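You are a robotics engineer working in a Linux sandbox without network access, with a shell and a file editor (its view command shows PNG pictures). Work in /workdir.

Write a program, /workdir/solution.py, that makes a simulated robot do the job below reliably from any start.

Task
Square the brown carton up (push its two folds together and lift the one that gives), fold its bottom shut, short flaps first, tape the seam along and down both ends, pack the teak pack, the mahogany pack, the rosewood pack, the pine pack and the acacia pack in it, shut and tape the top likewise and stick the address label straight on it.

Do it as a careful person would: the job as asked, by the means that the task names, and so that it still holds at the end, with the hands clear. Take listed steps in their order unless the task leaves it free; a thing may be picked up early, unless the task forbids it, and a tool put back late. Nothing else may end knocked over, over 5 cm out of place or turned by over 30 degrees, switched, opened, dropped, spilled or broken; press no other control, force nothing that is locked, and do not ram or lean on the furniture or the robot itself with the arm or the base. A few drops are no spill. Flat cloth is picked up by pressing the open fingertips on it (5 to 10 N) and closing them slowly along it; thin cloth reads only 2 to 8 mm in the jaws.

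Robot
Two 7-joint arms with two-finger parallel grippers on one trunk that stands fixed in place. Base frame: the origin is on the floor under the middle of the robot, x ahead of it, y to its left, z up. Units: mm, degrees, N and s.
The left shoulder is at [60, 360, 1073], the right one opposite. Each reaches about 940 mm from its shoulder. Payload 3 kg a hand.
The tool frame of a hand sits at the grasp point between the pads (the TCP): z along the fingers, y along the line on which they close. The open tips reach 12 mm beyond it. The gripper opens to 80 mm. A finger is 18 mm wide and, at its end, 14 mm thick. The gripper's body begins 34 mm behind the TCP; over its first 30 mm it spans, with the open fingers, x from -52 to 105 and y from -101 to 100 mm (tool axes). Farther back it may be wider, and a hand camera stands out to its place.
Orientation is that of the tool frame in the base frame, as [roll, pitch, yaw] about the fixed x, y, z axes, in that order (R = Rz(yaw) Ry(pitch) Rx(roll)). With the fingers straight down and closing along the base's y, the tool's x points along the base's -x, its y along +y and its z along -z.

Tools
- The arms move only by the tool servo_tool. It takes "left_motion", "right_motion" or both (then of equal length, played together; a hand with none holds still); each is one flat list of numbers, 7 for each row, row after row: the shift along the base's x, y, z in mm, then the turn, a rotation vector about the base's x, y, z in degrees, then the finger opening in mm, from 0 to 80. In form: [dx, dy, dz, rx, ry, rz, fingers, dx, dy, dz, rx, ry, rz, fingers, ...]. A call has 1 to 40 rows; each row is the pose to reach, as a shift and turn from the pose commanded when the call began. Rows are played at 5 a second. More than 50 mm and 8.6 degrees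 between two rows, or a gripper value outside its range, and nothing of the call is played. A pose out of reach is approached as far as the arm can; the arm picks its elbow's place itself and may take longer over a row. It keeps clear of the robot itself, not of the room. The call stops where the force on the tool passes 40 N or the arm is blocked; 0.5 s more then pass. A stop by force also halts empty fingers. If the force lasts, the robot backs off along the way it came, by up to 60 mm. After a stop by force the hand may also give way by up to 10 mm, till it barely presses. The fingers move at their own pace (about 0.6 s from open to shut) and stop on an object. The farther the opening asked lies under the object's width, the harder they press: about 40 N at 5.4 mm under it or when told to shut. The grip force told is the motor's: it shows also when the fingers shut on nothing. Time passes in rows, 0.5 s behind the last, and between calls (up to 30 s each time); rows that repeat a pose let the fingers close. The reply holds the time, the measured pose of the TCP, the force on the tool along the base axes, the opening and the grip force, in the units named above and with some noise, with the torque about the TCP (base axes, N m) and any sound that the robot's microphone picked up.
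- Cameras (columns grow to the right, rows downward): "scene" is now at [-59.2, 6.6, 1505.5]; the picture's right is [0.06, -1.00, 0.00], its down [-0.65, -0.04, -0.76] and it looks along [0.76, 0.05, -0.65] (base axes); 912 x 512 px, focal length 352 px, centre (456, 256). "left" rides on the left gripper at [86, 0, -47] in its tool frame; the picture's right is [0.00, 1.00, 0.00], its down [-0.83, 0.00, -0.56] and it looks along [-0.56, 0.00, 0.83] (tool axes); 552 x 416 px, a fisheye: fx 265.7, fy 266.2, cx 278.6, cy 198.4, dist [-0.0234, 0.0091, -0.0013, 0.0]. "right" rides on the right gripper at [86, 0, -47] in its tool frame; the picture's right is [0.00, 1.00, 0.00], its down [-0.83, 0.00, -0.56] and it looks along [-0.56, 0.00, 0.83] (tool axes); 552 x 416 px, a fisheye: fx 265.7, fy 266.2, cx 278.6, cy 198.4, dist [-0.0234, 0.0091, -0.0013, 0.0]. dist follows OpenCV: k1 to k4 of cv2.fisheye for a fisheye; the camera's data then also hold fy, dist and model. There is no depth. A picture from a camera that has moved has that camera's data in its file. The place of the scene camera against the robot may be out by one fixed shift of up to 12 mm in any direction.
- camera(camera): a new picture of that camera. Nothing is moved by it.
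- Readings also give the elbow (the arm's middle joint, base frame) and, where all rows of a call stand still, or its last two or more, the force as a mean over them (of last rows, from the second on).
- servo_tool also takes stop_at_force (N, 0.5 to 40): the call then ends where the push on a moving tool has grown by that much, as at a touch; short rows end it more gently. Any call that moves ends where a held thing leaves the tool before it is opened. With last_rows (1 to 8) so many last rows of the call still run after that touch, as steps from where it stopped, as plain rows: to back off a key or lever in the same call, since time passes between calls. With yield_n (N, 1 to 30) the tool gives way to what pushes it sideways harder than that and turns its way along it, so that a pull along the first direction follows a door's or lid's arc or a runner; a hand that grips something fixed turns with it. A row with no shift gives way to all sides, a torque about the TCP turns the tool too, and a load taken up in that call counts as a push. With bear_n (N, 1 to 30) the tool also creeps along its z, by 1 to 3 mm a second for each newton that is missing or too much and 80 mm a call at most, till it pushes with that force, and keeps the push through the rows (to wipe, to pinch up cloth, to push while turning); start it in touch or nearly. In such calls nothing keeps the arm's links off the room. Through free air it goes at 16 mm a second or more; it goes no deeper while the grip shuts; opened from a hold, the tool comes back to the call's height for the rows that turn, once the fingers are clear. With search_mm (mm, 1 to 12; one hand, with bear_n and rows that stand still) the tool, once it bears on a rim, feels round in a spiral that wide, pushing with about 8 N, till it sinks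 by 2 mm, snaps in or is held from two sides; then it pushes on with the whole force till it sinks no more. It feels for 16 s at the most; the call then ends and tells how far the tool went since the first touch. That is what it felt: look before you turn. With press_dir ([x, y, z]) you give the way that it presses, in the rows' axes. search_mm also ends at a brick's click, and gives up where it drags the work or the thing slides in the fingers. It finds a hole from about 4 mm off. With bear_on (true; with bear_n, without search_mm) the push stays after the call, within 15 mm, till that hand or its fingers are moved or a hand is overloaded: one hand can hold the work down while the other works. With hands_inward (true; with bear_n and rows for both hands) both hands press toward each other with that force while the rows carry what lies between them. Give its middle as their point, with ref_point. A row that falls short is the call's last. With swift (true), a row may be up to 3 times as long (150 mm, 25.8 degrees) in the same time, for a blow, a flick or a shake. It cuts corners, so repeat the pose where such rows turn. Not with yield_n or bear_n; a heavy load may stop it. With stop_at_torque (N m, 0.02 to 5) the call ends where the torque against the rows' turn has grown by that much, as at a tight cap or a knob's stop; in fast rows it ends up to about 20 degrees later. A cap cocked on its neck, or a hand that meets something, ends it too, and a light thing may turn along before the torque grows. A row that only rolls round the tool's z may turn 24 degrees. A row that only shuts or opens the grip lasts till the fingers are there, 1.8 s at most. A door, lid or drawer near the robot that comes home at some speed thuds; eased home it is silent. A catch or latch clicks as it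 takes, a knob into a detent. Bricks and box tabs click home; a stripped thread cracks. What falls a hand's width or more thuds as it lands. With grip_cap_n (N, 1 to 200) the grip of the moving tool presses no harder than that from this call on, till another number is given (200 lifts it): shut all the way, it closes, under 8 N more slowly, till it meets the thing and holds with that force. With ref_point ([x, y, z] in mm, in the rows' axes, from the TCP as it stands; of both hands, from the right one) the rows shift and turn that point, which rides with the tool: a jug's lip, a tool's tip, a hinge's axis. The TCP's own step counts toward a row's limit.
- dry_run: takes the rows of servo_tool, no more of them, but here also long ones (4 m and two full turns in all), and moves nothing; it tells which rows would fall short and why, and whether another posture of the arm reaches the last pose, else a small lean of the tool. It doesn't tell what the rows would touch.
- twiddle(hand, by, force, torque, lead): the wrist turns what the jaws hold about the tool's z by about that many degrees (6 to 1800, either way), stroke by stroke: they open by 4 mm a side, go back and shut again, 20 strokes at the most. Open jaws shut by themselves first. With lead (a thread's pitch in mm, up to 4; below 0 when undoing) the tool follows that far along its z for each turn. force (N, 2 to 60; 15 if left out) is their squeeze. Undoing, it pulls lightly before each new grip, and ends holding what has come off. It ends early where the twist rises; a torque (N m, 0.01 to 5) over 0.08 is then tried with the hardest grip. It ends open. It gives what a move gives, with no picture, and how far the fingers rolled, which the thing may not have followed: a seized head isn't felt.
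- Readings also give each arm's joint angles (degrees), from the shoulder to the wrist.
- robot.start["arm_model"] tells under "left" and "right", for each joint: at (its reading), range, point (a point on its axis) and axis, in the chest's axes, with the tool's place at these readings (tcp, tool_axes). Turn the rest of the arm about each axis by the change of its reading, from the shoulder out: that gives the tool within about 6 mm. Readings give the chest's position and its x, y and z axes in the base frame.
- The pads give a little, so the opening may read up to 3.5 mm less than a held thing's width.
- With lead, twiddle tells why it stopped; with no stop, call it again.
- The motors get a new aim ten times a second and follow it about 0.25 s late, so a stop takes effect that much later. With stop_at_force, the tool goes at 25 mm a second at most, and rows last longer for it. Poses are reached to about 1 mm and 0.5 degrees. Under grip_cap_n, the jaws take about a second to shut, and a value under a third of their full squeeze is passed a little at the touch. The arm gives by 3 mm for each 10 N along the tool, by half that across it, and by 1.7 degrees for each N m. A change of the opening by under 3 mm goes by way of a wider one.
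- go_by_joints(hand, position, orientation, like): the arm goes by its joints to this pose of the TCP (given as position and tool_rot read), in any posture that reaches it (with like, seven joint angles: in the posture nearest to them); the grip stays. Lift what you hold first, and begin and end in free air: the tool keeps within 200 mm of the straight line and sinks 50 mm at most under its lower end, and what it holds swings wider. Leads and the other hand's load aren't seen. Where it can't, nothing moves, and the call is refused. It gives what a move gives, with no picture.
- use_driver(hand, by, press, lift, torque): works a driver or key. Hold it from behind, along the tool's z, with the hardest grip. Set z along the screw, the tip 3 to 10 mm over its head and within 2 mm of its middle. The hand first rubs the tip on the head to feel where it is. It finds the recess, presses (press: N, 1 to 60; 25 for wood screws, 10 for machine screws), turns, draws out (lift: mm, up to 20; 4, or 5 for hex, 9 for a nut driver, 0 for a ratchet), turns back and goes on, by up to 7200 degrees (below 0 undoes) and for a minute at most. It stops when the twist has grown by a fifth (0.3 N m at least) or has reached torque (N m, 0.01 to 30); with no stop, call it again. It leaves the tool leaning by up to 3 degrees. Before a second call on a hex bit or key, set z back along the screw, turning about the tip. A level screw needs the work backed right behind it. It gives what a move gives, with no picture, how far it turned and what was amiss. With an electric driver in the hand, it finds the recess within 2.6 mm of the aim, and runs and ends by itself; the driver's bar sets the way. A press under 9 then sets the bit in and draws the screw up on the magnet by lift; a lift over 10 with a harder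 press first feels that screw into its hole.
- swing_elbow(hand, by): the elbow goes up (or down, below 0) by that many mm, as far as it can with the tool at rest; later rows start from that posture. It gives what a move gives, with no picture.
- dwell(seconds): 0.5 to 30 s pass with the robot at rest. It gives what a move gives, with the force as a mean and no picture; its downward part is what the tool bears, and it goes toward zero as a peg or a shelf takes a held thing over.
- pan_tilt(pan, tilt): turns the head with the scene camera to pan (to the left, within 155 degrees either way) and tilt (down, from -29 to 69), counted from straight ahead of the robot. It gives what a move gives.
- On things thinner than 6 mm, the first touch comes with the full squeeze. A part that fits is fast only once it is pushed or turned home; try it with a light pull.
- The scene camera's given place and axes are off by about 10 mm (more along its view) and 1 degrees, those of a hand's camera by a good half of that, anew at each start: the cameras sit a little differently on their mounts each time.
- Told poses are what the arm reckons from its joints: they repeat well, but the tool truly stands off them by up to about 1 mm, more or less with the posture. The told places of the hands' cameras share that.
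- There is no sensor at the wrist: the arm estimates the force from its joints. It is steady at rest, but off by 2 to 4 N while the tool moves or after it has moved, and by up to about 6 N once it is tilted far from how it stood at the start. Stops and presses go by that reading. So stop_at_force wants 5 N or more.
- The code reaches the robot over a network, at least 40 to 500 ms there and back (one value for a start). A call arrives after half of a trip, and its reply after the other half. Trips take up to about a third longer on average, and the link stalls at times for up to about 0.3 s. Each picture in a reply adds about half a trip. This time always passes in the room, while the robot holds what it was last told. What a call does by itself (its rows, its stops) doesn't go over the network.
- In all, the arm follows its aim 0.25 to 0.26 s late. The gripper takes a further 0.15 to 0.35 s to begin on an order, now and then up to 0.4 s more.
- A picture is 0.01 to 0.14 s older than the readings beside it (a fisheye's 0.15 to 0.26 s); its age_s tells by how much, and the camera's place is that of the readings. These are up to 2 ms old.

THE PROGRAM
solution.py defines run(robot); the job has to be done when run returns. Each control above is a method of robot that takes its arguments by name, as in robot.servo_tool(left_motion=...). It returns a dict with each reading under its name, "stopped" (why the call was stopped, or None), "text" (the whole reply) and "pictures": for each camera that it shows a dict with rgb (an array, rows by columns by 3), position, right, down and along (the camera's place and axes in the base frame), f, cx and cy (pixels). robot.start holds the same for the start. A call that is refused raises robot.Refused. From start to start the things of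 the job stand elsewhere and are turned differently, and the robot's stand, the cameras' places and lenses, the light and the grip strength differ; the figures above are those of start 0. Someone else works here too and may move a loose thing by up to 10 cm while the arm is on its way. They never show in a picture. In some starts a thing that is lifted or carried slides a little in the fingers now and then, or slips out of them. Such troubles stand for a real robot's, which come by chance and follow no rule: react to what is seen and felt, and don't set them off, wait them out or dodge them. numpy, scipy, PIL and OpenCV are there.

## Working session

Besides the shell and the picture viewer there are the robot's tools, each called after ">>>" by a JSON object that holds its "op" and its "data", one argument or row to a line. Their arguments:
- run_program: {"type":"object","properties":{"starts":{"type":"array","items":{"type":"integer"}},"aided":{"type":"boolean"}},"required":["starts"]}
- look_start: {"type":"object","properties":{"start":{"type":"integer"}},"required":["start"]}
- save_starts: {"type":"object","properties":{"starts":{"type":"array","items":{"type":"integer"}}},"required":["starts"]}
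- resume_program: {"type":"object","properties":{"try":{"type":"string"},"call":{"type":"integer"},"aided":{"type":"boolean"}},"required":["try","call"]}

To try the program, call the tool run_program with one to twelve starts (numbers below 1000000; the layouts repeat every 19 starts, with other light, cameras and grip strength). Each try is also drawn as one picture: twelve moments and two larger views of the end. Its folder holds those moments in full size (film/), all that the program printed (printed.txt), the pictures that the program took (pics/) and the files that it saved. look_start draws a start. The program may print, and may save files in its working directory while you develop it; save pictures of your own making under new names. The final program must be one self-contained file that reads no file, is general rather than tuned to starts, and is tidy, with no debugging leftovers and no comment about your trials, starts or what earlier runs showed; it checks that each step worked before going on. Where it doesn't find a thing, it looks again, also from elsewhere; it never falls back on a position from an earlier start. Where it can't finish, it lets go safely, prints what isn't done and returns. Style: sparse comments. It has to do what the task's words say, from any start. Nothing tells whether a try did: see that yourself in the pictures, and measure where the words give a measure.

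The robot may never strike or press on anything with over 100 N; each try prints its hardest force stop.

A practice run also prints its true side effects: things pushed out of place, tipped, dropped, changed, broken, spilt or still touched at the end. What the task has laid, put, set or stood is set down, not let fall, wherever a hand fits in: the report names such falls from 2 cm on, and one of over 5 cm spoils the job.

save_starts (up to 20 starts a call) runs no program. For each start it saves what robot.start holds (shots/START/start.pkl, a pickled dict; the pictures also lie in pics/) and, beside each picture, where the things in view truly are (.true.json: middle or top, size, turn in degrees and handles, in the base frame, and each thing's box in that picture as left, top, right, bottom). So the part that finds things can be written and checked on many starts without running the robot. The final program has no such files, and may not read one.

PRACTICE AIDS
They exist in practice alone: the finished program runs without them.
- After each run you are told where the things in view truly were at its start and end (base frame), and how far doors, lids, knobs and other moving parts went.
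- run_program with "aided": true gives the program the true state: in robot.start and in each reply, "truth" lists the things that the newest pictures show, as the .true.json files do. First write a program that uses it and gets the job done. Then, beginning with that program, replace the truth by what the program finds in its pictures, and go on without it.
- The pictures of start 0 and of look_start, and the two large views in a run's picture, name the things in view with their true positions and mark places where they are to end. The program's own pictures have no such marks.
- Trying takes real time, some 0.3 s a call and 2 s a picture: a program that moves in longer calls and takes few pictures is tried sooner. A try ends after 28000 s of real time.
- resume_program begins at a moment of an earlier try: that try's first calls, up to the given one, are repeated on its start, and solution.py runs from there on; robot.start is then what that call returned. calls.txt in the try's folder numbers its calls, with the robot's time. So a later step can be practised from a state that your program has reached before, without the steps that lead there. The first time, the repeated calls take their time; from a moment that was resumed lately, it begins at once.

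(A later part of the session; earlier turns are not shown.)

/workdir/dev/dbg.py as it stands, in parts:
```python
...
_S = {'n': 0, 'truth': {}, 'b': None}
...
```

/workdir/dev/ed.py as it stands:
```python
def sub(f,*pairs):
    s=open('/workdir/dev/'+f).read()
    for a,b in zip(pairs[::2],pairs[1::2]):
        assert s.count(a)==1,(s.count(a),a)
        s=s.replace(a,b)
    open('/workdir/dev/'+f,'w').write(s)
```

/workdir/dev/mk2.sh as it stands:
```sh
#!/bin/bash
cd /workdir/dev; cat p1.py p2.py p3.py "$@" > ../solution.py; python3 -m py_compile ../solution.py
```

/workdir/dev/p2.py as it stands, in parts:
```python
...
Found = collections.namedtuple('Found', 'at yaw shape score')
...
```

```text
truly, at the end (base frame, mm): brown carton middle [722.0, 126.0, 742.0], turned -96.0 degrees; teak pack middle [594.0, 321.0, 754.0], turned 5.0 degrees; brown carton inside top [678.0, 131.0, 828.0], turned -96.0 degrees; mahogany pack middle [711.0, 325.0, 754.0], turned 96.0 degrees; rosewood pack middle [800.0, 383.0, 754.0], turned 102.0 degrees; pine pack middle [903.0, 399.0, 754.0], turned -100.0 degrees; acacia pack middle [626.0, 454.0, 754.0], turned 85.0 degrees; address label middle [669.0, -447.0, 815.0], turned -70.0 degrees; brown carton left bottom flap middle [637.0, 171.0, 749.0], turned to 0.0 degrees (shut 90.0, open 0.0); brown carton right bottom flap middle [611.0, -68.0, 745.0], turned to -0.0 degrees (shut 90.0, open 0.0); red tape gun middle [748.0, -261.0, 769.0], turned 3.0 degrees; brown carton right wall middle [700.0, -78.0, 745.0], turned to 2.0 degrees (shut 90.0, open 0.0); brown carton back bottom flap middle [611.0, -32.0, 752.0], turned to 0.0 degrees (shut 90.0, open 0.0); brown carton back wall middle [704.0, -42.0, 752.0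], turned to 178.0 degrees (shut 90.0, open 0.0); brown carton left wall middle [726.0, 161.0, 749.0], turned to 2.0 degrees (shut 90.0, open 0.0); brown carton front bottom flap middle [629.0, 137.0, 742.0], turned to 0.0 degrees (shut 90.0, open 0.0)
truly, parts that move: brown carton back bottom flap turns from 90 (shut) to 0 (open) degrees: 0 at the start, 0 to 0 on the way, 0 at the end; brown carton right bottom flap turns from 90 (shut) to 0 (open) degrees: -0 at the start, -0 to -0 on the way, -0 at the end; brown carton back wall turns from 90 (shut) to 0 (open) degrees: 178 at the start, 178 to 178 on the way, 178 at the end; brown carton front bottom flap turns from 90 (shut) to 0 (open) degrees: 0 at the start, 0 to 0 on the way, 0 at the end; brown carton back top flap turns from 90 (shut) to 0 (open) degrees: 0 at the start, 0 to 0 on the way, 0 at the end; brown carton left bottom flap turns from 90 (shut) to 0 (open) degrees: 0 at the start, 0 to 0 on the way, 0 at the end; brown carton left wall turns from 90 (shut) to 0 (open) degrees: 2 at the start, 2 to 2 on the way, 2 at the end; brown carton front top flap turns from 90 (shut) to 0 (open) degrees: 0 at the start, 0 to 0 on the way, 0 at the end
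Traceback (most recent call last):
  File "solution.py", line 1408, in run
    def run(robot): _run(_Spy(robot))
                    ~~~~^^^^^^^^^^^^^
  File "solution.py", line 1327, in run
    why = job.attempt(step, *arguments)
  File "solution.py", line 1405, in _a
    return _attempt(j, wrapped, *a)
  File "solution.py", line 574, in attempt
    return step(*arguments)
  File "solution.py", line 1401, in wrapped
    pickle.dump({'job': {k: v if k != 'box' or v is None else (v.c, v.yaw, v.hinge) for k, v in j.__dict__.items() if k != 'b'}, 'mount': j.b.mount, 'card': j.b.card}, open('state%03d.pk' % _S['n'], 'wb'))
    ~~~~~~~~~~~^^^^^^^^^^^^^^^^^^^^^^^^^^^^^^^^^^^^^^^^^^^^^^^^^^^^^^^^^^^^^^^^^^^^^^^^^^^^^^^^^^^^^^^^^^^^^^^^^^^^^^^^^^^^^^^^^^^^^^^^^^^^^^^^^^^^^^^^^^^^^^^^^^^^^^^^^^^^^^^^^^^^^^^^^^^^^^^^^^^^^^^^^^^^^^
_pickle.PicklingError: Can't pickle <class '<run_path>.Found'>: import of module '<run_path>' failed

start 421: the program crashed; ended at 32 s after 23 calls; force stops 0; side effects: none; picture: runs/066_start421/film.png
truly, at the start (base frame, mm): brown carton middle [722.0, 107.0, 742.0], turned -94.0 degrees; teak pack middle [639.0, 352.0, 754.0], turned -6.0 degrees; brown carton inside top [678.0, 110.0, 828.0], turned -94.0 degrees; mahogany pack middle [659.0, 476.0, 754.0], turned -8.0 degrees; rosewood pack middle [923.0, 191.0, 754.0], turned -125.0 degrees; pine pack middle [894.0, 432.0, 754.0], turned 85.0 degrees; acacia pack middle [755.0, 384.0, 754.0], turned 93.0 degrees; address label middle [638.0, -445.0, 815.0], turned -101.0 degrees; brown carton back bottom flap middle [616.0, -55.0, 752.0], turned to 0.0 degrees (shut 90.0, open 0.0); brown carton right bottom flap middle [617.0, -91.0, 745.0], turned to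 -0.0 degrees (shut 90.0, open 0.0); brown carton front bottom flap middle [629.0, 114.0, 742.0], turned to 0.0 degrees (shut 90.0, open 0.0); brown carton back wall middle [710.0, -62.0, 752.0], turned to 178.0 degrees (shut 90.0, open 0.0); face veneer middle [607.0, 904.0, 759.0], turned -91.0 degrees
truly, at the end (base frame, mm): brown carton middle [722.0, 107.0, 742.0], turned -94.0 degrees; teak pack middle [639.0, 352.0, 754.0], turned -6.0 degrees; brown carton inside top [678.0, 110.0, 828.0], turned -94.0 degrees; mahogany pack middle [659.0, 476.0, 754.0], turned -8.0 degrees; rosewood pack middle [923.0, 191.0, 754.0], turned -125.0 degrees; pine pack middle [894.0, 432.0, 754.0], turned 85.0 degrees; acacia pack middle [755.0, 384.0, 754.0], turned 93.0 degrees; address label middle [638.0, -445.0, 815.0], turned -101.0 degrees; brown carton left bottom flap middle [635.0, 149.0, 749.0], turned to 0.0 degrees (shut 90.0, open 0.0); brown carton right bottom flap middle [617.0, -91.0, 745.0], turned to -0.0 degrees (shut 90.0, open 0.0); red tape gun middle [767.0, -266.0, 769.0], turned 7.0 degrees; brown carton right wall middle [707.0, -98.0, 745.0], turned to 2.0 degrees (shut 90.0, open 0.0); brown carton back bottom flap middle [616.0, -55.0, 752.0], turned to 0.0 degrees (shut 90.0, open 0.0); brown carton left wall middle [725.0, 142.0, 749.0], turned to 2.0 degrees (shut 90.0, open 0.0); brown carton back wall middle [710.0, -62.0, 752.0], turned to 178.0 degrees (shut 90.0, open 0.0); brown carton front bottom flap middle [629.0, 114.0, 742.0], turned to 0.0 degrees (shut 90.0, open 0.0)
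truly, parts that move: brown carton back bottom flap turns from 90 (shut) to 0 (open) degrees: 0 at the start, 0 to 0 on the way, 0 at the end; brown carton right bottom flap turns from 90 (shut) to 0 (open) degrees: -0 at the start, -0 to -0 on the way, -0 at the end; brown carton front bottom flap turns from 90 (shut) to 0 (open) degrees: 0 at the start, 0 to 0 on the way, 0 at the end; brown carton back wall turns from 90 (shut) to 0 (open) degrees: 178 at the start, 178 to 178 on the way, 178 at the end; brown carton left bottom flap turns from 90 (shut) to 0 (open) degrees: 0 at the start, 0 to 0 on the way, 0 at the end; brown carton left wall turns from 90 (shut) to 0 (open) degrees: 2 at the start, 2 to 2 on the way, 2 at the end; brown carton back top flap turns from 90 (shut) to 0 (open) degrees: 0 at the start, 0 to 0 on the way, 0 at the end; brown carton right wall turns from 90 (shut) to 0 (open) degrees: 2 at the start, 2 to 2 on the way, 2 at the end
Traceback (most recent call last):
  File "solution.py", line 1408, in run
    def run(robot): _run(_Spy(robot))
                    ~~~~^^^^^^^^^^^^^
  File "solution.py", line 1327, in run
    why = job.attempt(step, *arguments)
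  File "solution.py", line 1405, in _a
    return _attempt(j, wrapped, *a)
  File "solution.py", line 574, in attempt
    return step(*arguments)
  File "solution.py", line 1401, in wrapped
    pickle.dump({'job': {k: v if k != 'box' or v is None else (v.c, v.yaw, v.hinge) for k, v in j.__dict__.items() if k != 'b'}, 'mount': j.b.mount, 'card': j.b.card}, open('state%03d.pk' % _S['n'], 'wb'))
    ~~~~~~~~~~~^^^^^^^^^^^^^^^^^^^^^^^^^^^^^^^^^^^^^^^^^^^^^^^^^^^^^^^^^^^^^^^^^^^^^^^^^^^^^^^^^^^^^^^^^^^^^^^^^^^^^^^^^^^^^^^^^^^^^^^^^^^^^^^^^^^^^^^^^^^^^^^^^^^^^^^^^^^^^^^^^^^^^^^^^^^^^^^^^^^^^^^^^^^^^^
_pickle.PicklingError: Can't pickle <class '<run_path>.Found'>: import of module '<run_path>' failed

start 422: the program crashed; ended at 28 s after 23 calls; force stops 0; side effects: none; picture: runs/066_start422/film.png
truly, at the start (base frame, mm): brown carton middle [719.0, 23.0, 742.0], turned -106.0 degrees; teak pack middle [635.0, 435.0, 754.0], turned -131.0 degrees; brown carton inside top [676.0, 36.0, 828.0], turned -106.0 degrees; mahogany pack middle [619.0, 256.0, 754.0], turned 59.0 degrees; rosewood pack middle [776.0, 222.0, 754.0], turned 5.0 degrees; pine pack middle [868.0, 345.0, 754.0], turned 70.0 degrees; acacia pack middle [741.0, 386.0, 754.0], turned 91.0 degrees; address label middle [762.0, -547.0, 815.0], turned -122.0 degrees; brown carton back bottom flap middle [581.0, -113.0, 752.0], turned to 0.0 degrees (shut 90.0, open 0.0); brown carton right bottom flap middle [575.0, -148.0, 745.0], turned to -0.0 degrees (shut 90.0, open 0.0); brown carton back wall middle [671.0, -140.0, 752.0], turned to 178.0 degrees (shut 90.0, open 0.0); brown carton back top flap middle [761.0, -166.0, 752.0], turned to 0.0 degrees (shut 90.0, open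 0.0); brown carton front bottom flap middle [629.0, 50.0, 742.0], turned to 0.0 degrees (shut 90.0, open 0.0); brown carton left bottom flap middle [643.0, 82.0, 749.0], turned to 0.0 degrees (shut 90.0, open 0.0); brown carton left wall middle [729.0, 57.0, 749.0], turned to 2.0 degrees (shut 90.0, open 0.0); brown carton front top flap middle [809.0, -3.0, 742.0], turned to 0.0 degrees (shut 90.0, open 0.0)
truly, at the end (base frame, mm): brown carton middle [719.0, 23.0, 742.0], turned -106.0 degrees; teak pack middle [635.0, 435.0, 754.0], turned -131.0 degrees; brown carton inside top [676.0, 36.0, 828.0], turned -106.0 degrees; mahogany pack middle [619.0, 256.0, 754.0], turned 59.0 degrees; rosewood pack middle [776.0, 222.0, 754.0], turned 5.0 degrees; pine pack middle [868.0, 345.0, 754.0], turned 70.0 degrees; acacia pack middle [741.0, 386.0, 754.0], turned 91.0 degrees; address label middle [762.0, -547.0, 815.0], turned -122.0 degrees; brown carton left bottom flap middle [643.0, 82.0, 749.0], turned to 0.0 degrees (shut 90.0, open 0.0); brown carton right wall middle [661.0, -174.0, 745.0], turned to 2.0 degrees (shut 90.0, open 0.0); brown carton back wall middle [671.0, -140.0, 752.0], turned to 178.0 degrees (shut 90.0, open 0.0); brown carton front bottom flap middle [629.0, 50.0, 742.0], turned to 0.0 degrees (shut 90.0, open 0.0); brown carton right top flap middle [747.0, -199.0, 745.0], turned to -0.0 degrees (shut 90.0, open 0.0); brown carton right bottom flap middle [575.0, -148.0, 745.0], turned to -0.0 degrees (shut 90.0, open 0.0); brown carton left wall middle [729.0, 57.0, 749.0], turned to 2.0 degrees (shut 90.0, open 0.0); brown carton back top flap middle [761.0, -166.0, 752.0], turned to 0.0 degrees (shut 90.0, open 0.0)
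truly, parts that move: brown carton back bottom flap turns from 90 (shut) to 0 (open) degrees: 0 at the start, 0 to 0 on the way, 0 at the end; brown carton right bottom flap turns from 90 (shut) to 0 (open) degrees: -0 at the start, -0 to -0 on the way, -0 at the end; brown carton back wall turns from 90 (shut) to 0 (open) degrees: 178 at the start, 178 to 178 on the way, 178 at the end; brown carton back top flap turns from 90 (shut) to 0 (open) degrees: 0 at the start, 0 to 0 on the way, 0 at the end; brown carton front bottom flap turns from 90 (shut) to 0 (open) degrees: 0 at the start, 0 to 0 on the way, 0 at the end; brown carton left bottom flap turns from 90 (shut) to 0 (open) degrees: 0 at the start, 0 to 0 on the way, 0 at the end; brown carton left wall turns from 90 (shut) to 0 (open) degrees: 2 at the start, 2 to 2 on the way, 2 at the end; brown carton front top flap turns from 90 (shut) to 0 (open) degrees: 0 at the start, 0 to 0 on the way, 0 at the end
Traceback (most recent call last):
  File "solution.py", line 1408, in run
    def run(robot): _run(_Spy(robot))
                    ~~~~^^^^^^^^^^^^^
  File "solution.py", line 1327, in run
    why = job.attempt(step, *arguments)
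  File "solution.py", line 1405, in _a
    return _attempt(j, wrapped, *a)
  File "solution.py", line 574, in attempt
    return step(*arguments)
  File "solution.py", line 1401, in wrapped
    pickle.dump({'job': {k: v if k != 'box' or v is None else (v.c, v.yaw, v.hinge) for k, v in j.__dict__.items() if k != 'b'}, 'mount': j.b.mount, 'card': j.b.card}, open('state%03d.pk' % _S['n'], 'wb'))
    ~~~~~~~~~~~^^^^^^^^^^^^^^^^^^^^^^^^^^^^^^^^^^^^^^^^^^^^^^^^^^^^^^^^^^^^^^^^^^^^^^^^^^^^^^^^^^^^^^^^^^^^^^^^^^^^^^^^^^^^^^^^^^^^^^^^^^^^^^^^^^^^^^^^^^^^^^^^^^^^^^^^^^^^^^^^^^^^^^^^^^^^^^^^^^^^^^^^^^^^^^
_pickle.PicklingError: Can't pickle <class '<run_path>.Found'>: import of module '<run_path>' failed

start 424: the program crashed; ended at 34 s after 23 calls; force stops 0; side effects: none; picture: runs/066_start424/film.png
truly, at the start (base frame, mm): brown carton middle [730.0, 15.0, 742.0], turned -90.0 degrees; teak pack middle [581.0, 299.0, 754.0], turned 86.0 degrees; brown carton inside top [685.0, 15.0, 828.0], turned -90.0 degrees; mahogany pack middle [701.0, 301.0, 754.0], turned -25.0 degrees; rosewood pack middle [857.0, 191.0, 754.0], turned 138.0 degrees; pine pack middle [723.0, 445.0, 754.0], turned -167.0 degrees; acacia pack middle [824.0, 328.0, 754.0], turned 15.0 degrees; address label middle [725.0, -515.0, 815.0], turned -90.0 degrees; brown carton back bottom flap middle [636.0, -155.0, 752.0], turned to 0.0 degrees (shut 90.0, open 0.0); brown carton front bottom flap middle [636.0, 15.0, 742.0], turned to 0.0 degrees (shut 90.0, open 0.0); brown carton left bottom flap middle [640.0, 50.0, 749.0], turned to 0.0 degrees (shut 90.0, open 0.0); brown carton back wall middle [730.0, -155.0, 752.0], turned to 178.0 degrees (shut 90.0, open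 0.0); brown carton left wall middle [730.0, 50.0, 749.0], turned to 2.0 degrees (shut 90.0, open 0.0); brown carton back top flap middle [824.0, -155.0, 752.0], turned to 0.0 degrees (shut 90.0, open 0.0); brown carton front top flap middle [824.0, 15.0, 742.0], turned to 0.0 degrees (shut 90.0, open 0.0); brown carton left top flap middle [820.0, 50.0, 749.0], turned to 0.0 degrees (shut 90.0, open 0.0)
truly, at the end (base frame, mm): brown carton middle [730.0, 15.0, 742.0], turned -90.0 degrees; teak pack middle [581.0, 299.0, 754.0], turned 86.0 degrees; brown carton inside top [685.0, 15.0, 828.0], turned -90.0 degrees; mahogany pack middle [701.0, 301.0, 754.0], turned -25.0 degrees; rosewood pack middle [857.0, 191.0, 754.0], turned 138.0 degrees; pine pack middle [723.0, 445.0, 754.0], turned -167.0 degrees; acacia pack middle [824.0, 328.0, 754.0], turned 15.0 degrees; address label middle [725.0, -515.0, 815.0], turned -90.0 degrees; brown carton back bottom flap middle [636.0, -155.0, 752.0], turned to 0.0 degrees (shut 90.0, open 0.0); red tape gun middle [744.0, -363.0, 769.0], turned 5.0 degrees; brown carton back wall middle [730.0, -155.0, 752.0], turned to 178.0 degrees (shut 90.0, open 0.0); brown carton left bottom flap middle [640.0, 50.0, 749.0], turned to 0.0 degrees (shut 90.0, open 0.0); brown carton left wall middle [730.0, 50.0, 749.0], turned to 2.0 degrees (shut 90.0, open 0.0); brown carton front bottom flap middle [636.0, 15.0, 742.0], turned to 0.0 degrees (shut 90.0, open 0.0); brown carton back top flap middle [824.0, -155.0, 752.0], turned to 0.0 degrees (shut 90.0, open 0.0); brown carton left top flap middle [820.0, 50.0, 749.0], turned to 0.0 degrees (shut 90.0, open 0.0)
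truly, parts that move: brown carton back bottom flap turns from 90 (shut) to 0 (open) degrees: 0 at the start, 0 to 0 on the way, 0 at the end; brown carton front bottom flap turns from 90 (shut) to 0 (open) degrees: 0 at the start, 0 to 0 on the way, 0 at the end; brown carton left bottom flap turns from 90 (shut) to 0 (open) degrees: 0 at the start, 0 to 0 on the way, 0 at the end; brown carton back wall turns from 90 (shut) to 0 (open) degrees: 178 at the start, 178 to 178 on the way, 178 at the end; brown carton left wall turns from 90 (shut) to 0 (open) degrees: 2 at the start, 2 to 2 on the way, 2 at the end; brown carton back top flap turns from 90 (shut) to 0 (open) degrees: 0 at the start, 0 to 0 on the way, 0 at the end; brown carton front top flap turns from 90 (shut) to 0 (open) degrees: 0 at the start, 0 to 0 on the way, 0 at the end; brown carton left top flap turns from 90 (shut) to 0 (open) degrees: 0 at the start, 0 to 0 on the way, 0 at the end
Traceback (most recent call last):
  File "solution.py", line 1408, in run
    def run(robot): _run(_Spy(robot))
                    ~~~~^^^^^^^^^^^^^
  File "solution.py", line 1327, in run
    why = job.attempt(step, *arguments)
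  File "solution.py", line 1405, in _a
    return _attempt(j, wrapped, *a)
  File "solution.py", line 574, in attempt
    return step(*arguments)
  File "solution.py", line 1401, in wrapped
    pickle.dump({'job': {k: v if k != 'box' or v is None else (v.c, v.yaw, v.hinge) for k, v in j.__dict__.items() if k != 'b'}, 'mount': j.b.mount, 'card': j.b.card}, open('state%03d.pk' % _S['n'], 'wb'))
    ~~~~~~~~~~~^^^^^^^^^^^^^^^^^^^^^^^^^^^^^^^^^^^^^^^^^^^^^^^^^^^^^^^^^^^^^^^^^^^^^^^^^^^^^^^^^^^^^^^^^^^^^^^^^^^^^^^^^^^^^^^^^^^^^^^^^^^^^^^^^^^^^^^^^^^^^^^^^^^^^^^^^^^^^^^^^^^^^^^^^^^^^^^^^^^^^^^^^^^^^^
_pickle.PicklingError: Can't pickle <class '<run_path>.Found'>: import of module '<run_path>' failed

start 427: the program crashed; ended at 21 s after 22 calls; force stops 0; side effects: none; picture: runs/066_start427/film.png
truly, at the start (base frame, mm): brown carton middle [670.0, 78.0, 742.0], turned -75.0 degrees; teak pack middle [672.0, 445.0, 754.0], turned 30.0 degrees; brown carton inside top [627.0, 66.0, 828.0], turned -75.0 degrees; mahogany pack middle [612.0, 311.0, 754.0], turned -68.0 degrees; rosewood pack middle [846.0, 200.0, 754.0], turned -99.0 degrees; pine pack middle [939.0, 395.0, 754.0], turned 67.0 degrees; acacia pack middle [776.0, 380.0, 754.0], turned 73.0 degrees; address label middle [703.0, -440.0, 815.0], turned -76.0 degrees; brown carton back bottom flap middle [623.0, -111.0, 752.0], turned to 0.0 degrees (shut 90.0, open 0.0); brown carton back wall middle [714.0, -86.0, 752.0], turned to 178.0 degrees (shut 90.0, open 0.0); brown carton front bottom flap middle [580.0, 54.0, 742.0], turned to 0.0 degrees (shut 90.0, open 0.0); brown carton left bottom flap middle [574.0, 89.0, 749.0], turned to 0.0 degrees (shut 90.0, open 0.0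); red tape gun middle [755.0, -256.0, 769.0], turned -2.0 degrees; brown carton back top flap middle [805.0, -62.0, 752.0], turned to 0.0 degrees (shut 90.0, open 0.0); brown carton left wall middle [661.0, 112.0, 749.0], turned to 2.0 degrees (shut 90.0, open 0.0)
truly, at the end (base frame, mm): brown carton middle [670.0, 78.0, 742.0], turned -75.0 degrees; teak pack middle [672.0, 445.0, 754.0], turned 30.0 degrees; brown carton inside top [627.0, 66.0, 828.0], turned -75.0 degrees; mahogany pack middle [612.0, 311.0, 754.0], turned -68.0 degrees; rosewood pack middle [846.0, 200.0, 754.0], turned -99.0 degrees; pine pack middle [939.0, 395.0, 754.0], turned 67.0 degrees; acacia pack middle [776.0, 380.0, 754.0], turned 73.0 degrees; address label middle [703.0, -440.0, 815.0], turned -76.0 degrees; brown carton back bottom flap middle [623.0, -111.0, 752.0], turned to 0.0 degrees (shut 90.0, open 0.0); red tape gun middle [755.0, -256.0, 769.0], turned -2.0 degrees; brown carton left wall middle [661.0, 112.0, 749.0], turned to 2.0 degrees (shut 90.0, open 0.0); brown carton back wall middle [714.0, -86.0, 752.0], turned to 178.0 degrees (shut 90.0, open 0.0); brown carton left top flap middle [748.0, 135.0, 749.0], turned to 0.0 degrees (shut 90.0, open 0.0); brown carton left bottom flap middle [574.0, 89.0, 749.0], turned to 0.0 degrees (shut 90.0, open 0.0); label feeder middle [729.0, -434.0, 777.0], turned -76.0 degrees; brown carton front top flap middle [761.0, 102.0, 742.0], turned to 0.0 degrees (shut 90.0, open 0.0)
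truly, parts that move: brown carton back bottom flap turns from 90 (shut) to 0 (open) degrees: 0 at the start, 0 to 0 on the way, 0 at the end; brown carton back wall turns from 90 (shut) to 0 (open) degrees: 178 at the start, 178 to 178 on the way, 178 at the end; brown carton front bottom flap turns from 90 (shut) to 0 (open) degrees: 0 at the start, 0 to 0 on the way, 0 at the end; brown carton left bottom flap turns from 90 (shut) to 0 (open) degrees: 0 at the start, 0 to 0 on the way, 0 at the end; brown carton back top flap turns from 90 (shut) to 0 (open) degrees: 0 at the start, 0 to 0 on the way, 0 at the end; brown carton left wall turns from 90 (shut) to 0 (open) degrees: 2 at the start, 2 to 2 on the way, 2 at the end; brown carton left top flap turns from 90 (shut) to 0 (open) degrees: 0 at the start, 0 to 0 on the way, 0 at the end; brown carton front top flap turns from 90 (shut) to 0 (open) degrees: 0 at the start, 0 to 0 on the way, 0 at the end
Traceback (most recent call last):
  File "solution.py", line 1408, in run
    def run(robot): _run(_Spy(robot))
                    ~~~~^^^^^^^^^^^^^
  File "solution.py", line 1327, in run
    why = job.attempt(step, *arguments)
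  File "solution.py", line 1405, in _a
    return _attempt(j, wrapped, *a)
  File "solution.py", line 574, in attempt
    return step(*arguments)
  File "solution.py", line 1401, in wrapped
    pickle.dump({'job': {k: v if k != 'box' or v is None else (v.c, v.yaw, v.hinge) for k, v in j.__dict__.items() if k != 'b'}, 'mount': j.b.mount, 'card': j.b.card}, open('state%03d.pk' % _S['n'], 'wb'))
    ~~~~~~~~~~~^^^^^^^^^^^^^^^^^^^^^^^^^^^^^^^^^^^^^^^^^^^^^^^^^^^^^^^^^^^^^^^^^^^^^^^^^^^^^^^^^^^^^^^^^^^^^^^^^^^^^^^^^^^^^^^^^^^^^^^^^^^^^^^^^^^^^^^^^^^^^^^^^^^^^^^^^^^^^^^^^^^^^^^^^^^^^^^^^^^^^^^^^^^^^^
_pickle.PicklingError: Can't pickle <class '<run_path>.Found'>: import of module '<run_path>' failed

start 428: the program crashed; ended at 27 s after 23 calls; force stops 0; side effects: none; picture: runs/066_start428/film.png
truly, at the start (base frame, mm): brown carton middle [659.0, 54.0, 742.0], turned -85.0 degrees; teak pack middle [621.0, 258.0, 754.0], turned 57.0 degrees; brown carton inside top [615.0, 50.0, 828.0], turned -85.0 degrees; mahogany pack middle [859.0, 233.0, 754.0], turned 117.0 degrees; rosewood pack middle [889.0, 369.0, 754.0], turned 131.0 degrees; pine pack middle [882.0, -46.0, 754.0], turned 58.0 degrees; acacia pack middle [605.0, 427.0, 754.0], turned 75.0 degrees; address label middle [688.0, -508.0, 815.0], turned -82.0 degrees; brown carton back bottom flap middle [580.0, -123.0, 752.0], turned to 0.0 degrees (shut 90.0, open 0.0); brown carton back wall middle [673.0, -115.0, 752.0], turned to 178.0 degrees (shut 90.0, open 0.0); brown carton front bottom flap middle [566.0, 46.0, 742.0], turned to 0.0 degrees (shut 90.0, open 0.0); brown carton left bottom flap middle [567.0, 82.0, 749.0], turned to 0.0 degrees (shut 90.0, open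 0.0); brown carton left wall middle [656.0, 89.0, 749.0], turned to 2.0 degrees (shut 90.0, open 0.0); brown carton back top flap middle [767.0, -108.0, 752.0], turned to 0.0 degrees (shut 90.0, open 0.0); brown carton front top flap middle [753.0, 62.0, 742.0], turned to 0.0 degrees (shut 90.0, open 0.0); brown carton left top flap middle [746.0, 96.0, 749.0], turned to 0.0 degrees (shut 90.0, open 0.0)
truly, at the end (base frame, mm): brown carton middle [659.0, 54.0, 742.0], turned -85.0 degrees; teak pack middle [621.0, 258.0, 754.0], turned 57.0 degrees; brown carton inside top [615.0, 50.0, 828.0], turned -85.0 degrees; mahogany pack middle [859.0, 233.0, 754.0], turned 117.0 degrees; rosewood pack middle [889.0, 369.0, 754.0], turned 131.0 degrees; pine pack middle [882.0, -46.0, 754.0], turned 58.0 degrees; acacia pack middle [605.0, 427.0, 754.0], turned 75.0 degrees; address label middle [688.0, -508.0, 815.0], turned -82.0 degrees; brown carton back bottom flap middle [580.0, -123.0, 752.0], turned to 0.0 degrees (shut 90.0, open 0.0); brown carton back wall middle [673.0, -115.0, 752.0], turned to 178.0 degrees (shut 90.0, open 0.0); brown carton left wall middle [656.0, 89.0, 749.0], turned to 2.0 degrees (shut 90.0, open 0.0); brown carton left bottom flap middle [567.0, 82.0, 749.0], turned to 0.0 degrees (shut 90.0, open 0.0); red tape gun middle [807.0, -302.0, 769.0], turned 20.0 degrees; brown carton left top flap middle [746.0, 96.0, 749.0], turned to 0.0 degrees (shut 90.0, open 0.0); brown carton back top flap middle [767.0, -108.0, 752.0], turned to 0.0 degrees (shut 90.0, open 0.0); brown carton front bottom flap middle [566.0, 46.0, 742.0], turned to 0.0 degrees (shut 90.0, open 0.0)
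truly, parts that move: brown carton back bottom flap turns from 90 (shut) to 0 (open) degrees: 0 at the start, 0 to 0 on the way, 0 at the end; brown carton back wall turns from 90 (shut) to 0 (open) degrees: 178 at the start, 178 to 178 on the way, 178 at the end; brown carton front bottom flap turns from 90 (shut) to 0 (open) degrees: 0 at the start, 0 to 0 on the way, 0 at the end; brown carton left bottom flap turns from 90 (shut) to 0 (open) degrees: 0 at the start, 0 to 0 on the way, 0 at the end; brown carton left wall turns from 90 (shut) to 0 (open) degrees: 2 at the start, 2 to 2 on the way, 2 at the end; brown carton back top flap turns from 90 (shut) to 0 (open) degrees: 0 at the start, 0 to 0 on the way, 0 at the end; brown carton front top flap turns from 90 (shut) to 0 (open) degrees: 0 at the start, 0 to 0 on the way, 0 at the end; brown carton left top flap turns from 90 (shut) to 0 (open) degrees: 0 at the start, 0 to 0 on the way, 0 at the end
Traceback (most recent call last):
  File "solution.py", line 1408, in run
    def run(robot): _run(_Spy(robot))
                    ~~~~^^^^^^^^^^^^^
  File "solution.py", line 1327, in run
    why = job.attempt(step, *arguments)
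  File "solution.py", line 1405, in _a
    return _attempt(j, wrapped, *a)
  File "solution.py", line 574, in attempt
    return step(*arguments)
  File "solution.py", line 1401, in wrapped
    pickle.dump({'job': {k: v if k != 'box' or v is None else (v.c, v.yaw, v.hinge) for k, v in j.__dict__.items() if k != 'b'}, 'mount': j.b.mount, 'card': j.b.card}, open('state%03d.pk' % _S['n'], 'wb'))
    ~~~~~~~~~~~^^^^^^^^^^^^^^^^^^^^^^^^^^^^^^^^^^^^^^^^^^^^^^^^^^^^^^^^^^^^^^^^^^^^^^^^^^^^^^^^^^^^^^^^^^^^^^^^^^^^^^^^^^^^^^^^^^^^^^^^^^^^^^^^^^^^^^^^^^^^^^^^^^^^^^^^^^^^^^^^^^^^^^^^^^^^^^^^^^^^^^^^^^^^^^
_pickle.PicklingError: Can't pickle <class '<run_path>.Found'>: import of module '<run_path>' failed

start 431: the program crashed; ended at 28 s after 23 calls; force stops 0; side effects: none; picture: runs/066_start431/film.png
truly, at the start (base frame, mm): teak pack middle [592.0, 481.0, 754.0], turned 45.0 degrees; brown carton inside top [685.0, 215.0, 828.0], turned -90.0 degrees; mahogany pack middle [929.0, 425.0, 754.0], turned -86.0 degrees; rosewood pack middle [718.0, 420.0, 754.0], turned 122.0 degrees; pine pack middle [942.0, 312.0, 754.0], turned -87.0 degrees; acacia pack middle [678.0, 602.0, 754.0], turned -125.0 degrees; address label middle [725.0, -315.0, 815.0], turned -90.0 degrees; brown carton back bottom flap middle [636.0, 45.0, 752.0], turned to 0.0 degrees (shut 90.0, open 0.0); brown carton right bottom flap middle [640.0, 10.0, 745.0], turned to -0.0 degrees (shut 90.0, open 0.0); brown carton back wall middle [730.0, 45.0, 752.0], turned to 178.0 degrees (shut 90.0, open 0.0); brown carton front bottom flap middle [636.0, 215.0, 742.0], turned to 0.0 degrees (shut 90.0, open 0.0); brown carton back top flap middle [824.0, 45.0, 752.0],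 turned to 0.0 degrees (shut 90.0, open 0.0); red tape gun middle [744.0, -163.0, 769.0], turned 5.0 degrees; brown carton left bottom flap middle [640.0, 250.0, 749.0], turned to 0.0 degrees (shut 90.0, open 0.0); brown carton left wall middle [730.0, 250.0, 749.0], turned to 2.0 degrees (shut 90.0, open 0.0); brown carton front top flap middle [824.0, 215.0, 742.0], turned to 0.0 degrees (shut 90.0, open 0.0)
truly, at the end (base frame, mm): brown carton middle [730.0, 215.0, 742.0], turned -90.0 degrees; teak pack middle [592.0, 481.0, 754.0], turned 45.0 degrees; brown carton inside top [685.0, 215.0, 828.0], turned -90.0 degrees; mahogany pack middle [929.0, 425.0, 754.0], turned -86.0 degrees; rosewood pack middle [718.0, 420.0, 754.0], turned 122.0 degrees; pine pack middle [942.0, 312.0, 754.0], turned -87.0 degrees; acacia pack middle [678.0, 602.0, 754.0], turned -125.0 degrees; address label middle [725.0, -315.0, 815.0], turned -90.0 degrees; brown carton back bottom flap middle [636.0, 45.0, 752.0], turned to 0.0 degrees (shut 90.0, open 0.0); brown carton back wall middle [730.0, 45.0, 752.0], turned to 178.0 degrees (shut 90.0, open 0.0); red tape gun middle [744.0, -163.0, 769.0], turned 5.0 degrees; brown carton left bottom flap middle [640.0, 250.0, 749.0], turned to 0.0 degrees (shut 90.0, open 0.0); brown carton left wall middle [730.0, 250.0, 749.0], turned to 2.0 degrees (shut 90.0, open 0.0); brown carton front bottom flap middle [636.0, 215.0, 742.0], turned to 0.0 degrees (shut 90.0, open 0.0); brown carton back top flap middle [824.0, 45.0, 752.0], turned to 0.0 degrees (shut 90.0, open 0.0); brown carton left top flap middle [820.0, 250.0, 749.0], turned to 0.0 degrees (shut 90.0, open 0.0)
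truly, parts that move: brown carton back bottom flap turns from 90 (shut) to 0 (open) degrees: 0 at the start, 0 to 0 on the way, 0 at the end; brown carton right bottom flap turns from 90 (shut) to 0 (open) degrees: -0 at the start, -0 to -0 on the way, -0 at the end; brown carton back wall turns from 90 (shut) to 0 (open) degrees: 178 at the start, 178 to 178 on the way, 178 at the end; brown carton front bottom flap turns from 90 (shut) to 0 (open) degrees: 0 at the start, 0 to 0 on the way, 0 at the end; brown carton back top flap turns from 90 (shut) to 0 (open) degrees: 0 at the start, 0 to 0 on the way, 0 at the end; brown carton left bottom flap turns from 90 (shut) to 0 (open) degrees: 0 at the start, 0 to 0 on the way, 0 at the end; brown carton left wall turns from 90 (shut) to 0 (open) degrees: 2 at the start, 2 to 2 on the way, 2 at the end; brown carton front top flap turns from 90 (shut) to 0 (open) degrees: 0 at the start, 0 to 0 on the way, 0 at the end
Traceback (most recent call last):
  File "solution.py", line 1408, in run
    def run(robot): _run(_Spy(robot))
                    ~~~~^^^^^^^^^^^^^
  File "solution.py", line 1327, in run
    why = job.attempt(step, *arguments)
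  File "solution.py", line 1405, in _a
    return _attempt(j, wrapped, *a)
  File "solution.py", line 574, in attempt
    return step(*arguments)
  File "solution.py", line 1401, in wrapped
    pickle.dump({'job': {k: v if k != 'box' or v is None else (v.c, v.yaw, v.hinge) for k, v in j.__dict__.items() if k != 'b'}, 'mount': j.b.mount, 'card': j.b.card}, open('state%03d.pk' % _S['n'], 'wb'))
    ~~~~~~~~~~~^^^^^^^^^^^^^^^^^^^^^^^^^^^^^^^^^^^^^^^^^^^^^^^^^^^^^^^^^^^^^^^^^^^^^^^^^^^^^^^^^^^^^^^^^^^^^^^^^^^^^^^^^^^^^^^^^^^^^^^^^^^^^^^^^^^^^^^^^^^^^^^^^^^^^^^^^^^^^^^^^^^^^^^^^^^^^^^^^^^^^^^^^^^^^^
_pickle.PicklingError: Can't pickle <class '<run_path>.Found'>: import of module '<run_path>' failed

start 434: the program crashed; ended at 24 s after 23 calls; force stops 0; side effects: none; picture: runs/066_start434/film.png
truly, at the start (base frame, mm): brown carton middle [678.0, 31.0, 742.0], turned -99.0 degrees; teak pack middle [574.0, 236.0, 754.0], turned 117.0 degrees; brown carton inside top [634.0, 38.0, 828.0], turned -99.0 degrees; mahogany pack middle [697.0, 392.0, 754.0], turned 100.0 degrees; rosewood pack middle [833.0, 373.0, 754.0], turned -97.0 degrees; pine pack middle [895.0, 67.0, 754.0], turned 66.0 degrees; acacia pack middle [685.0, 233.0, 754.0], turned -108.0 degrees; address label middle [848.0, -537.0, 815.0], turned -100.0 degrees; brown carton back bottom flap middle [559.0, -122.0, 752.0], turned to 0.0 degrees (shut 90.0, open 0.0); brown carton back wall middle [651.0, -137.0, 752.0], turned to 178.0 degrees (shut 90.0, open 0.0); brown carton left bottom flap middle [595.0, 80.0, 749.0], turned to 0.0 degrees (shut 90.0, open 0.0); brown carton back top flap middle [744.0, -151.0, 752.0], turned to 0.0 degrees (shut 90.0, open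 0.0); brown carton front bottom flap middle [585.0, 46.0, 742.0], turned to 0.0 degrees (shut 90.0, open 0.0); brown carton left wall middle [684.0, 66.0, 749.0], turned to 2.0 degrees (shut 90.0, open 0.0); red tape gun middle [746.0, -345.0, 769.0], turned -10.0 degrees
truly, at the end (base frame, mm): brown carton middle [678.0, 31.0, 742.0], turned -99.0 degrees; teak pack middle [574.0, 236.0, 754.0], turned 117.0 degrees; brown carton inside top [634.0, 38.0, 828.0], turned -99.0 degrees; mahogany pack middle [697.0, 392.0, 754.0], turned 100.0 degrees; rosewood pack middle [833.0, 373.0, 754.0], turned -97.0 degrees; pine pack middle [895.0, 67.0, 754.0], turned 66.0 degrees; acacia pack middle [685.0, 233.0, 754.0], turned -108.0 degrees; address label middle [848.0, -537.0, 815.0], turned -100.0 degrees; red tape gun middle [746.0, -345.0, 769.0], turned -10.0 degrees; brown carton back wall middle [651.0, -137.0, 752.0], turned to 178.0 degrees (shut 90.0, open 0.0); brown carton left bottom flap middle [595.0, 80.0, 749.0], turned to 0.0 degrees (shut 90.0, open 0.0); brown carton right bottom flap middle [557.0, -157.0, 745.0], turned to -0.0 degrees (shut 90.0, open 0.0); brown carton right top flap middle [735.0, -185.0, 745.0], turned to -0.0 degrees (shut 90.0, open 0.0); brown carton left wall middle [684.0, 66.0, 749.0], turned to 2.0 degrees (shut 90.0, open 0.0); brown carton back bottom flap middle [559.0, -122.0, 752.0], turned to 0.0 degrees (shut 90.0, open 0.0); brown carton back top flap middle [744.0, -151.0, 752.0], turned to 0.0 degrees (shut 90.0, open 0.0)
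truly, parts that move: brown carton back bottom flap turns from 90 (shut) to 0 (open) degrees: 0 at the start, 0 to 0 on the way, 0 at the end; brown carton back wall turns from 90 (shut) to 0 (open) degrees: 178 at the start, 178 to 178 on the way, 178 at the end; brown carton left bottom flap turns from 90 (shut) to 0 (open) degrees: 0 at the start, 0 to 0 on the way, 0 at the end; brown carton back top flap turns from 90 (shut) to 0 (open) degrees: 0 at the start, 0 to 0 on the way, 0 at the end; brown carton front bottom flap turns from 90 (shut) to 0 (open) degrees: 0 at the start, 0 to 0 on the way, 0 at the end; brown carton left wall turns from 90 (shut) to 0 (open) degrees: 2 at the start, 2 to 2 on the way, 2 at the end; brown carton left top flap turns from 90 (shut) to 0 (open) degrees: 0 at the start, 0 to 0 on the way, 0 at the end; brown carton right wall turns from 90 (shut) to 0 (open) degrees: 2 at the start, 2 to 2 on the way, 2 at the end
Traceback (most recent call last):
  File "solution.py", line 1408, in run
    def run(robot): _run(_Spy(robot))
                    ~~~~^^^^^^^^^^^^^
  File "solution.py", line 1327, in run
    why = job.attempt(step, *arguments)
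  File "solution.py", line 1405, in _a
    return _attempt(j, wrapped, *a)
  File "solution.py", line 574, in attempt
    return step(*arguments)
  File "solution.py", line 1401, in wrapped
    pickle.dump({'job': {k: v if k != 'box' or v is None else (v.c, v.yaw, v.hinge) for k, v in j.__dict__.items() if k != 'b'}, 'mount': j.b.mount, 'card': j.b.card}, open('state%03d.pk' % _S['n'], 'wb'))
    ~~~~~~~~~~~^^^^^^^^^^^^^^^^^^^^^^^^^^^^^^^^^^^^^^^^^^^^^^^^^^^^^^^^^^^^^^^^^^^^^^^^^^^^^^^^^^^^^^^^^^^^^^^^^^^^^^^^^^^^^^^^^^^^^^^^^^^^^^^^^^^^^^^^^^^^^^^^^^^^^^^^^^^^^^^^^^^^^^^^^^^^^^^^^^^^^^^^^^^^^^
_pickle.PicklingError: Can't pickle <class '<run_path>.Found'>: import of module '<run_path>' failed

start 435: the program crashed; ended at 28 s after 23 calls; force stops 0; side effects: none; picture: runs/066_start435/film.png
truly, at the start (base frame, mm): brown carton middle [730.0, 15.0, 742.0], turned -90.0 degrees; teak pack middle [595.0, 256.0, 754.0], turned 167.0 degrees; brown carton inside top [685.0, 15.0, 828.0], turned -90.0 degrees; mahogany pack middle [921.0, 215.0, 754.0], turned -13.0 degrees; rosewood pack middle [780.0, 193.0, 754.0], turned -85.0 degrees; pine pack middle [834.0, 353.0, 754.0], turned 69.0 degrees; acacia pack middle [650.0, 412.0, 754.0], turned -142.0 degrees; address label middle [725.0, -515.0, 815.0], turned -90.0 degrees; brown carton back bottom flap middle [636.0, -155.0, 752.0], turned to 0.0 degrees (shut 90.0, open 0.0); brown carton front bottom flap middle [636.0, 15.0, 742.0], turned to 0.0 degrees (shut 90.0, open 0.0); brown carton right bottom flap middle [640.0, -190.0, 745.0], turned to -0.0 degrees (shut 90.0, open 0.0); brown carton left bottom flap middle [640.0, 50.0, 749.0], turned to 0.0 degrees (shut 90.0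, open 0.0); brown carton back wall middle [730.0, -155.0, 752.0], turned to 178.0 degrees (shut 90.0, open 0.0); brown carton left wall middle [730.0, 50.0, 749.0], turned to 2.0 degrees (shut 90.0, open 0.0); brown carton back top flap middle [824.0, -155.0, 752.0], turned to 0.0 degrees (shut 90.0, open 0.0)
truly, at the end (base frame, mm): brown carton middle [730.0, 15.0, 742.0], turned -90.0 degrees; teak pack middle [595.0, 256.0, 754.0], turned 167.0 degrees; brown carton inside top [685.0, 15.0, 828.0], turned -90.0 degrees; mahogany pack middle [921.0, 215.0, 754.0], turned -13.0 degrees; rosewood pack middle [780.0, 193.0, 754.0], turned -85.0 degrees; pine pack middle [834.0, 353.0, 754.0], turned 69.0 degrees; acacia pack middle [650.0, 412.0, 754.0], turned -142.0 degrees; address label middle [725.0, -515.0, 815.0], turned -90.0 degrees; brown carton right bottom flap middle [640.0, -190.0, 745.0], turned to -0.0 degrees (shut 90.0, open 0.0); brown carton back bottom flap middle [636.0, -155.0, 752.0], turned to 0.0 degrees (shut 90.0, open 0.0); red tape gun middle [744.0, -363.0, 769.0], turned 5.0 degrees; brown carton back wall middle [730.0, -155.0, 752.0], turned to 178.0 degrees (shut 90.0, open 0.0); brown carton left bottom flap middle [640.0, 50.0, 749.0], turned to 0.0 degrees (shut 90.0, open 0.0); brown carton left wall middle [730.0, 50.0, 749.0], turned to 2.0 degrees (shut 90.0, open 0.0); brown carton front bottom flap middle [636.0, 15.0, 742.0], turned to 0.0 degrees (shut 90.0, open 0.0); brown carton back top flap middle [824.0, -155.0, 752.0], turned to 0.0 degrees (shut 90.0, open 0.0)
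truly, parts that move: brown carton back bottom flap turns from 90 (shut) to 0 (open) degrees: 0 at the start, 0 to 0 on the way, 0 at the end; brown carton front bottom flap turns from 90 (shut) to 0 (open) degrees: 0 at the start, 0 to 0 on the way, 0 at the end; brown carton right bottom flap turns from 90 (shut) to 0 (open) degrees: -0 at the start, -0 to -0 on the way, -0 at the end; brown carton left bottom flap turns from 90 (shut) to 0 (open) degrees: 0 at the start, 0 to 0 on the way, 0 at the end; brown carton back wall turns from 90 (shut) to 0 (open) degrees: 178 at the start, 178 to 178 on the way, 178 at the end; brown carton left wall turns from 90 (shut) to 0 (open) degrees: 2 at the start, 2 to 2 on the way, 2 at the end; brown carton back top flap turns from 90 (shut) to 0 (open) degrees: 0 at the start, 0 to 0 on the way, 0 at the end; brown carton right top flap turns from 90 (shut) to 0 (open) degrees: -0 at the start, -0 to -0 on the way, -0 at the end
Traceback (most recent call last):
  File "solution.py", line 1408, in run
    def run(robot): _run(_Spy(robot))
                    ~~~~^^^^^^^^^^^^^
  File "solution.py", line 1327, in run
    why = job.attempt(step, *arguments)
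  File "solution.py", line 1405, in _a
    return _attempt(j, wrapped, *a)
  File "solution.py", line 574, in attempt
    return step(*arguments)
  File "solution.py", line 1401, in wrapped
    pickle.dump({'job': {k: v if k != 'box' or v is None else (v.c, v.yaw, v.hinge) for k, v in j.__dict__.items() if k != 'b'}, 'mount': j.b.mount, 'card': j.b.card}, open('state%03d.pk' % _S['n'], 'wb'))
    ~~~~~~~~~~~^^^^^^^^^^^^^^^^^^^^^^^^^^^^^^^^^^^^^^^^^^^^^^^^^^^^^^^^^^^^^^^^^^^^^^^^^^^^^^^^^^^^^^^^^^^^^^^^^^^^^^^^^^^^^^^^^^^^^^^^^^^^^^^^^^^^^^^^^^^^^^^^^^^^^^^^^^^^^^^^^^^^^^^^^^^^^^^^^^^^^^^^^^^^^^
_pickle.PicklingError: Can't pickle <class '<run_path>.Found'>: import of module '<run_path>' failed

start 436: the program crashed; ended at 30 s after 22 calls; force stops 0; side effects: none; picture: runs/066_start436/film.png
truly, at the start (base frame, mm): teak pack middle [602.0, 391.0, 754.0], turned -112.0 degrees; brown carton inside top [664.0, 132.0, 828.0], turned -103.0 degrees; mahogany pack middle [682.0, 352.0, 754.0], turned -94.0 degrees; rosewood pack middle [773.0, 336.0, 754.0], turned -80.0 degrees; pine pack middle [910.0, 178.0, 754.0], turned 85.0 degrees; acacia pack middle [877.0, 351.0, 754.0], turned 13.0 degrees; address label middle [640.0, -434.0, 815.0], turned -99.0 degrees; brown carton back bottom flap middle [576.0, -22.0, 752.0], turned to 0.0 degrees (shut 90.0, open 0.0); brown carton right bottom flap middle [572.0, -57.0, 745.0], turned to -0.0 degrees (shut 90.0, open 0.0); brown carton back wall middle [668.0, -44.0, 752.0], turned to 178.0 degrees (shut 90.0, open 0.0); brown carton left bottom flap middle [628.0, 176.0, 749.0], turned to 0.0 degrees (shut 90.0, open 0.0); brown carton front bottom flap middle [616.0, 143.0,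 742.0], turned to 0.0 degrees (shut 90.0, open 0.0); brown carton back top flap middle [759.0, -66.0, 752.0], turned to 0.0 degrees (shut 90.0, open 0.0); brown carton left wall middle [715.0, 156.0, 749.0], turned to 2.0 degrees (shut 90.0, open 0.0)
truly, at the end (base frame, mm): brown carton middle [707.0, 121.0, 742.0], turned -103.0 degrees; teak pack middle [602.0, 391.0, 754.0], turned -112.0 degrees; brown carton inside top [664.0, 132.0, 828.0], turned -103.0 degrees; mahogany pack middle [682.0, 352.0, 754.0], turned -94.0 degrees; rosewood pack middle [773.0, 336.0, 754.0], turned -80.0 degrees; pine pack middle [910.0, 178.0, 754.0], turned 85.0 degrees; acacia pack middle [877.0, 351.0, 754.0], turned 13.0 degrees; address label middle [640.0, -434.0, 815.0], turned -99.0 degrees; brown carton back wall middle [668.0, -44.0, 752.0], turned to 178.0 degrees (shut 90.0, open 0.0); brown carton left bottom flap middle [628.0, 176.0, 749.0], turned to 0.0 degrees (shut 90.0, open 0.0); brown carton back bottom flap middle [576.0, -22.0, 752.0], turned to 0.0 degrees (shut 90.0, open 0.0); brown carton back top flap middle [759.0, -66.0, 752.0], turned to 0.0 degrees (shut 90.0, open 0.0); brown carton left wall middle [715.0, 156.0, 749.0], turned to 2.0 degrees (shut 90.0, open 0.0); brown carton front bottom flap middle [616.0, 143.0, 742.0], turned to 0.0 degrees (shut 90.0, open 0.0); red tape gun middle [800.0, -272.0, 769.0], turned 5.0 degrees; brown carton left top flap middle [803.0, 135.0, 749.0], turned to 0.0 degrees (shut 90.0, open 0.0)
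truly, parts that move: brown carton back bottom flap turns from 90 (shut) to 0 (open) degrees: 0 at the start, 0 to 0 on the way, 0 at the end; brown carton right bottom flap turns from 90 (shut) to 0 (open) degrees: -0 at the start, -0 to -0 on the way, -0 at the end; brown carton back wall turns from 90 (shut) to 0 (open) degrees: 178 at the start, 178 to 178 on the way, 178 at the end; brown carton left bottom flap turns from 90 (shut) to 0 (open) degrees: 0 at the start, 0 to 0 on the way, 0 at the end; brown carton front bottom flap turns from 90 (shut) to 0 (open) degrees: 0 at the start, 0 to 0 on the way, 0 at the end; brown carton back top flap turns from 90 (shut) to 0 (open) degrees: 0 at the start, 0 to 0 on the way, 0 at the end; brown carton left wall turns from 90 (shut) to 0 (open) degrees: 2 at the start, 2 to 2 on the way, 2 at the end; brown carton right wall turns from 90 (shut) to 0 (open) degrees: 2 at the start, 2 to 2 on the way, 2 at the end
Traceback (most recent call last):
  File "solution.py", line 1408, in run
    def run(robot): _run(_Spy(robot))
                    ~~~~^^^^^^^^^^^^^
  File "solution.py", line 1327, in run
    why = job.attempt(step, *arguments)
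  File "solution.py", line 1405, in _a
    return _attempt(j, wrapped, *a)
  File "solution.py", line 574, in attempt
    return step(*arguments)
  File "solution.py", line 1401, in wrapped
    pickle.dump({'job': {k: v if k != 'box' or v is None else (v.c, v.yaw, v.hinge) for k, v in j.__dict__.items() if k != 'b'}, 'mount': j.b.mount, 'card': j.b.card}, open('state%03d.pk' % _S['n'], 'wb'))
    ~~~~~~~~~~~^^^^^^^^^^^^^^^^^^^^^^^^^^^^^^^^^^^^^^^^^^^^^^^^^^^^^^^^^^^^^^^^^^^^^^^^^^^^^^^^^^^^^^^^^^^^^^^^^^^^^^^^^^^^^^^^^^^^^^^^^^^^^^^^^^^^^^^^^^^^^^^^^^^^^^^^^^^^^^^^^^^^^^^^^^^^^^^^^^^^^^^^^^^^^^
_pickle.PicklingError: Can't pickle <class '<run_path>.Found'>: import of module '<run_path>' failed
```

```bash
cd /workdir/dev && cat mkr.py && python3 - <<'E'
from ed import sub
sub('dbg.py', """        pickle.dump({'job': {k: v if k != 'box' or v is None else (v.c, v.yaw, v.hinge) for k, v in j.__dict__.items() if k != 'b'}, 'mount': j.b.mount, 'card': j.b.card}, open('state%03d.pk' % _S['n'], 'wb'))
""", """        def plain(v): return (v.c, v.yaw, v.hinge) if isinstance(v, Box) else tuple(v) if isinstance(v, Found) else {k: plain(x) for k, x in v.items()} if isinstance(v, dict) else v
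        with contextlib.suppress(Exception):
            pickle.dump({'job': {k: plain(v) for k, v in j.__dict__.items() if k != 'b'}, 'mount': j.b.mount, 'card': j.b.card}, open('state%03d.pk' % _S['n'], 'wb'))
""")
E
```

```text
import sys, base64, pickle
run, state, exp = sys.argv[1:4]
src = ''.join(open('/workdir/dev/%s' % f).read() for f in ('p1.py', 'p2.py', 'p3.py', 'dbg.py'))
blob = None if run == '-' else base64.b64encode(open('/workdir/runs/%s/state%s.pk' % (run, state), 'rb').read())
src += '''
import base64
_BLOB = %r
def run(robot):
    spy = _Spy(robot)
    if _BLOB:
        st = pickle.loads(base64.b64decode(_BLOB))
        spy.start = dict(spy.start)
        spy.start.setdefault('arm_model', {h: {'point': [[60, k * 360, 0]]} for h, k in zip(HANDS, (1, -1))})
        spy.start.setdefault('chest position', A(0, 0, 1073)); spy.start.setdefault('chest axes', np.eye(3))
    j = Job(spy)
    if _BLOB:
        j.__dict__.update(st['job']); j.box = j.box and Box(*j.box); j.b.mount, j.b.card = st['mount'], st['card']
        _S['n'] = %d
    exp(j, j.b)
def rest_of(j, first):
    steps = j.steps()
    for name, step, *arguments in steps[first:]:
        why = j.attempt(step, *arguments)
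        if why:
            print('Stopped', name, why); return
''' % (blob, int(sys.argv[4]) if len(sys.argv) > 4 else int(state) if run != '-' else 0) + open('/workdir/dev/' + exp).read()
open('/workdir/solution.py', 'w').write(src); compile(src, 's', 'exec')
```

```bash
cd /workdir/dev && python3 - <<'E'
from ed import sub
sub('mkr.py', """        _S['n'] = %d
""", """        j.seen = {k: Found(*(*v, 'lying', 1)[:4]) for k, v in j.seen.items()}; j.gun_rest = j.gun_rest and Found(*(*j.gun_rest, 'lying', 1)[:4])
        _S['n'] = %d
""")
E
./mk2.sh dbg.py && (timeout 500 python3 scan2.py 2 9 2>&1 | tail -5 | cut -c1-200)
```

```text
L2 t=1363 place [675.  10.]

L9 t=1406 place [675. -10.]
```

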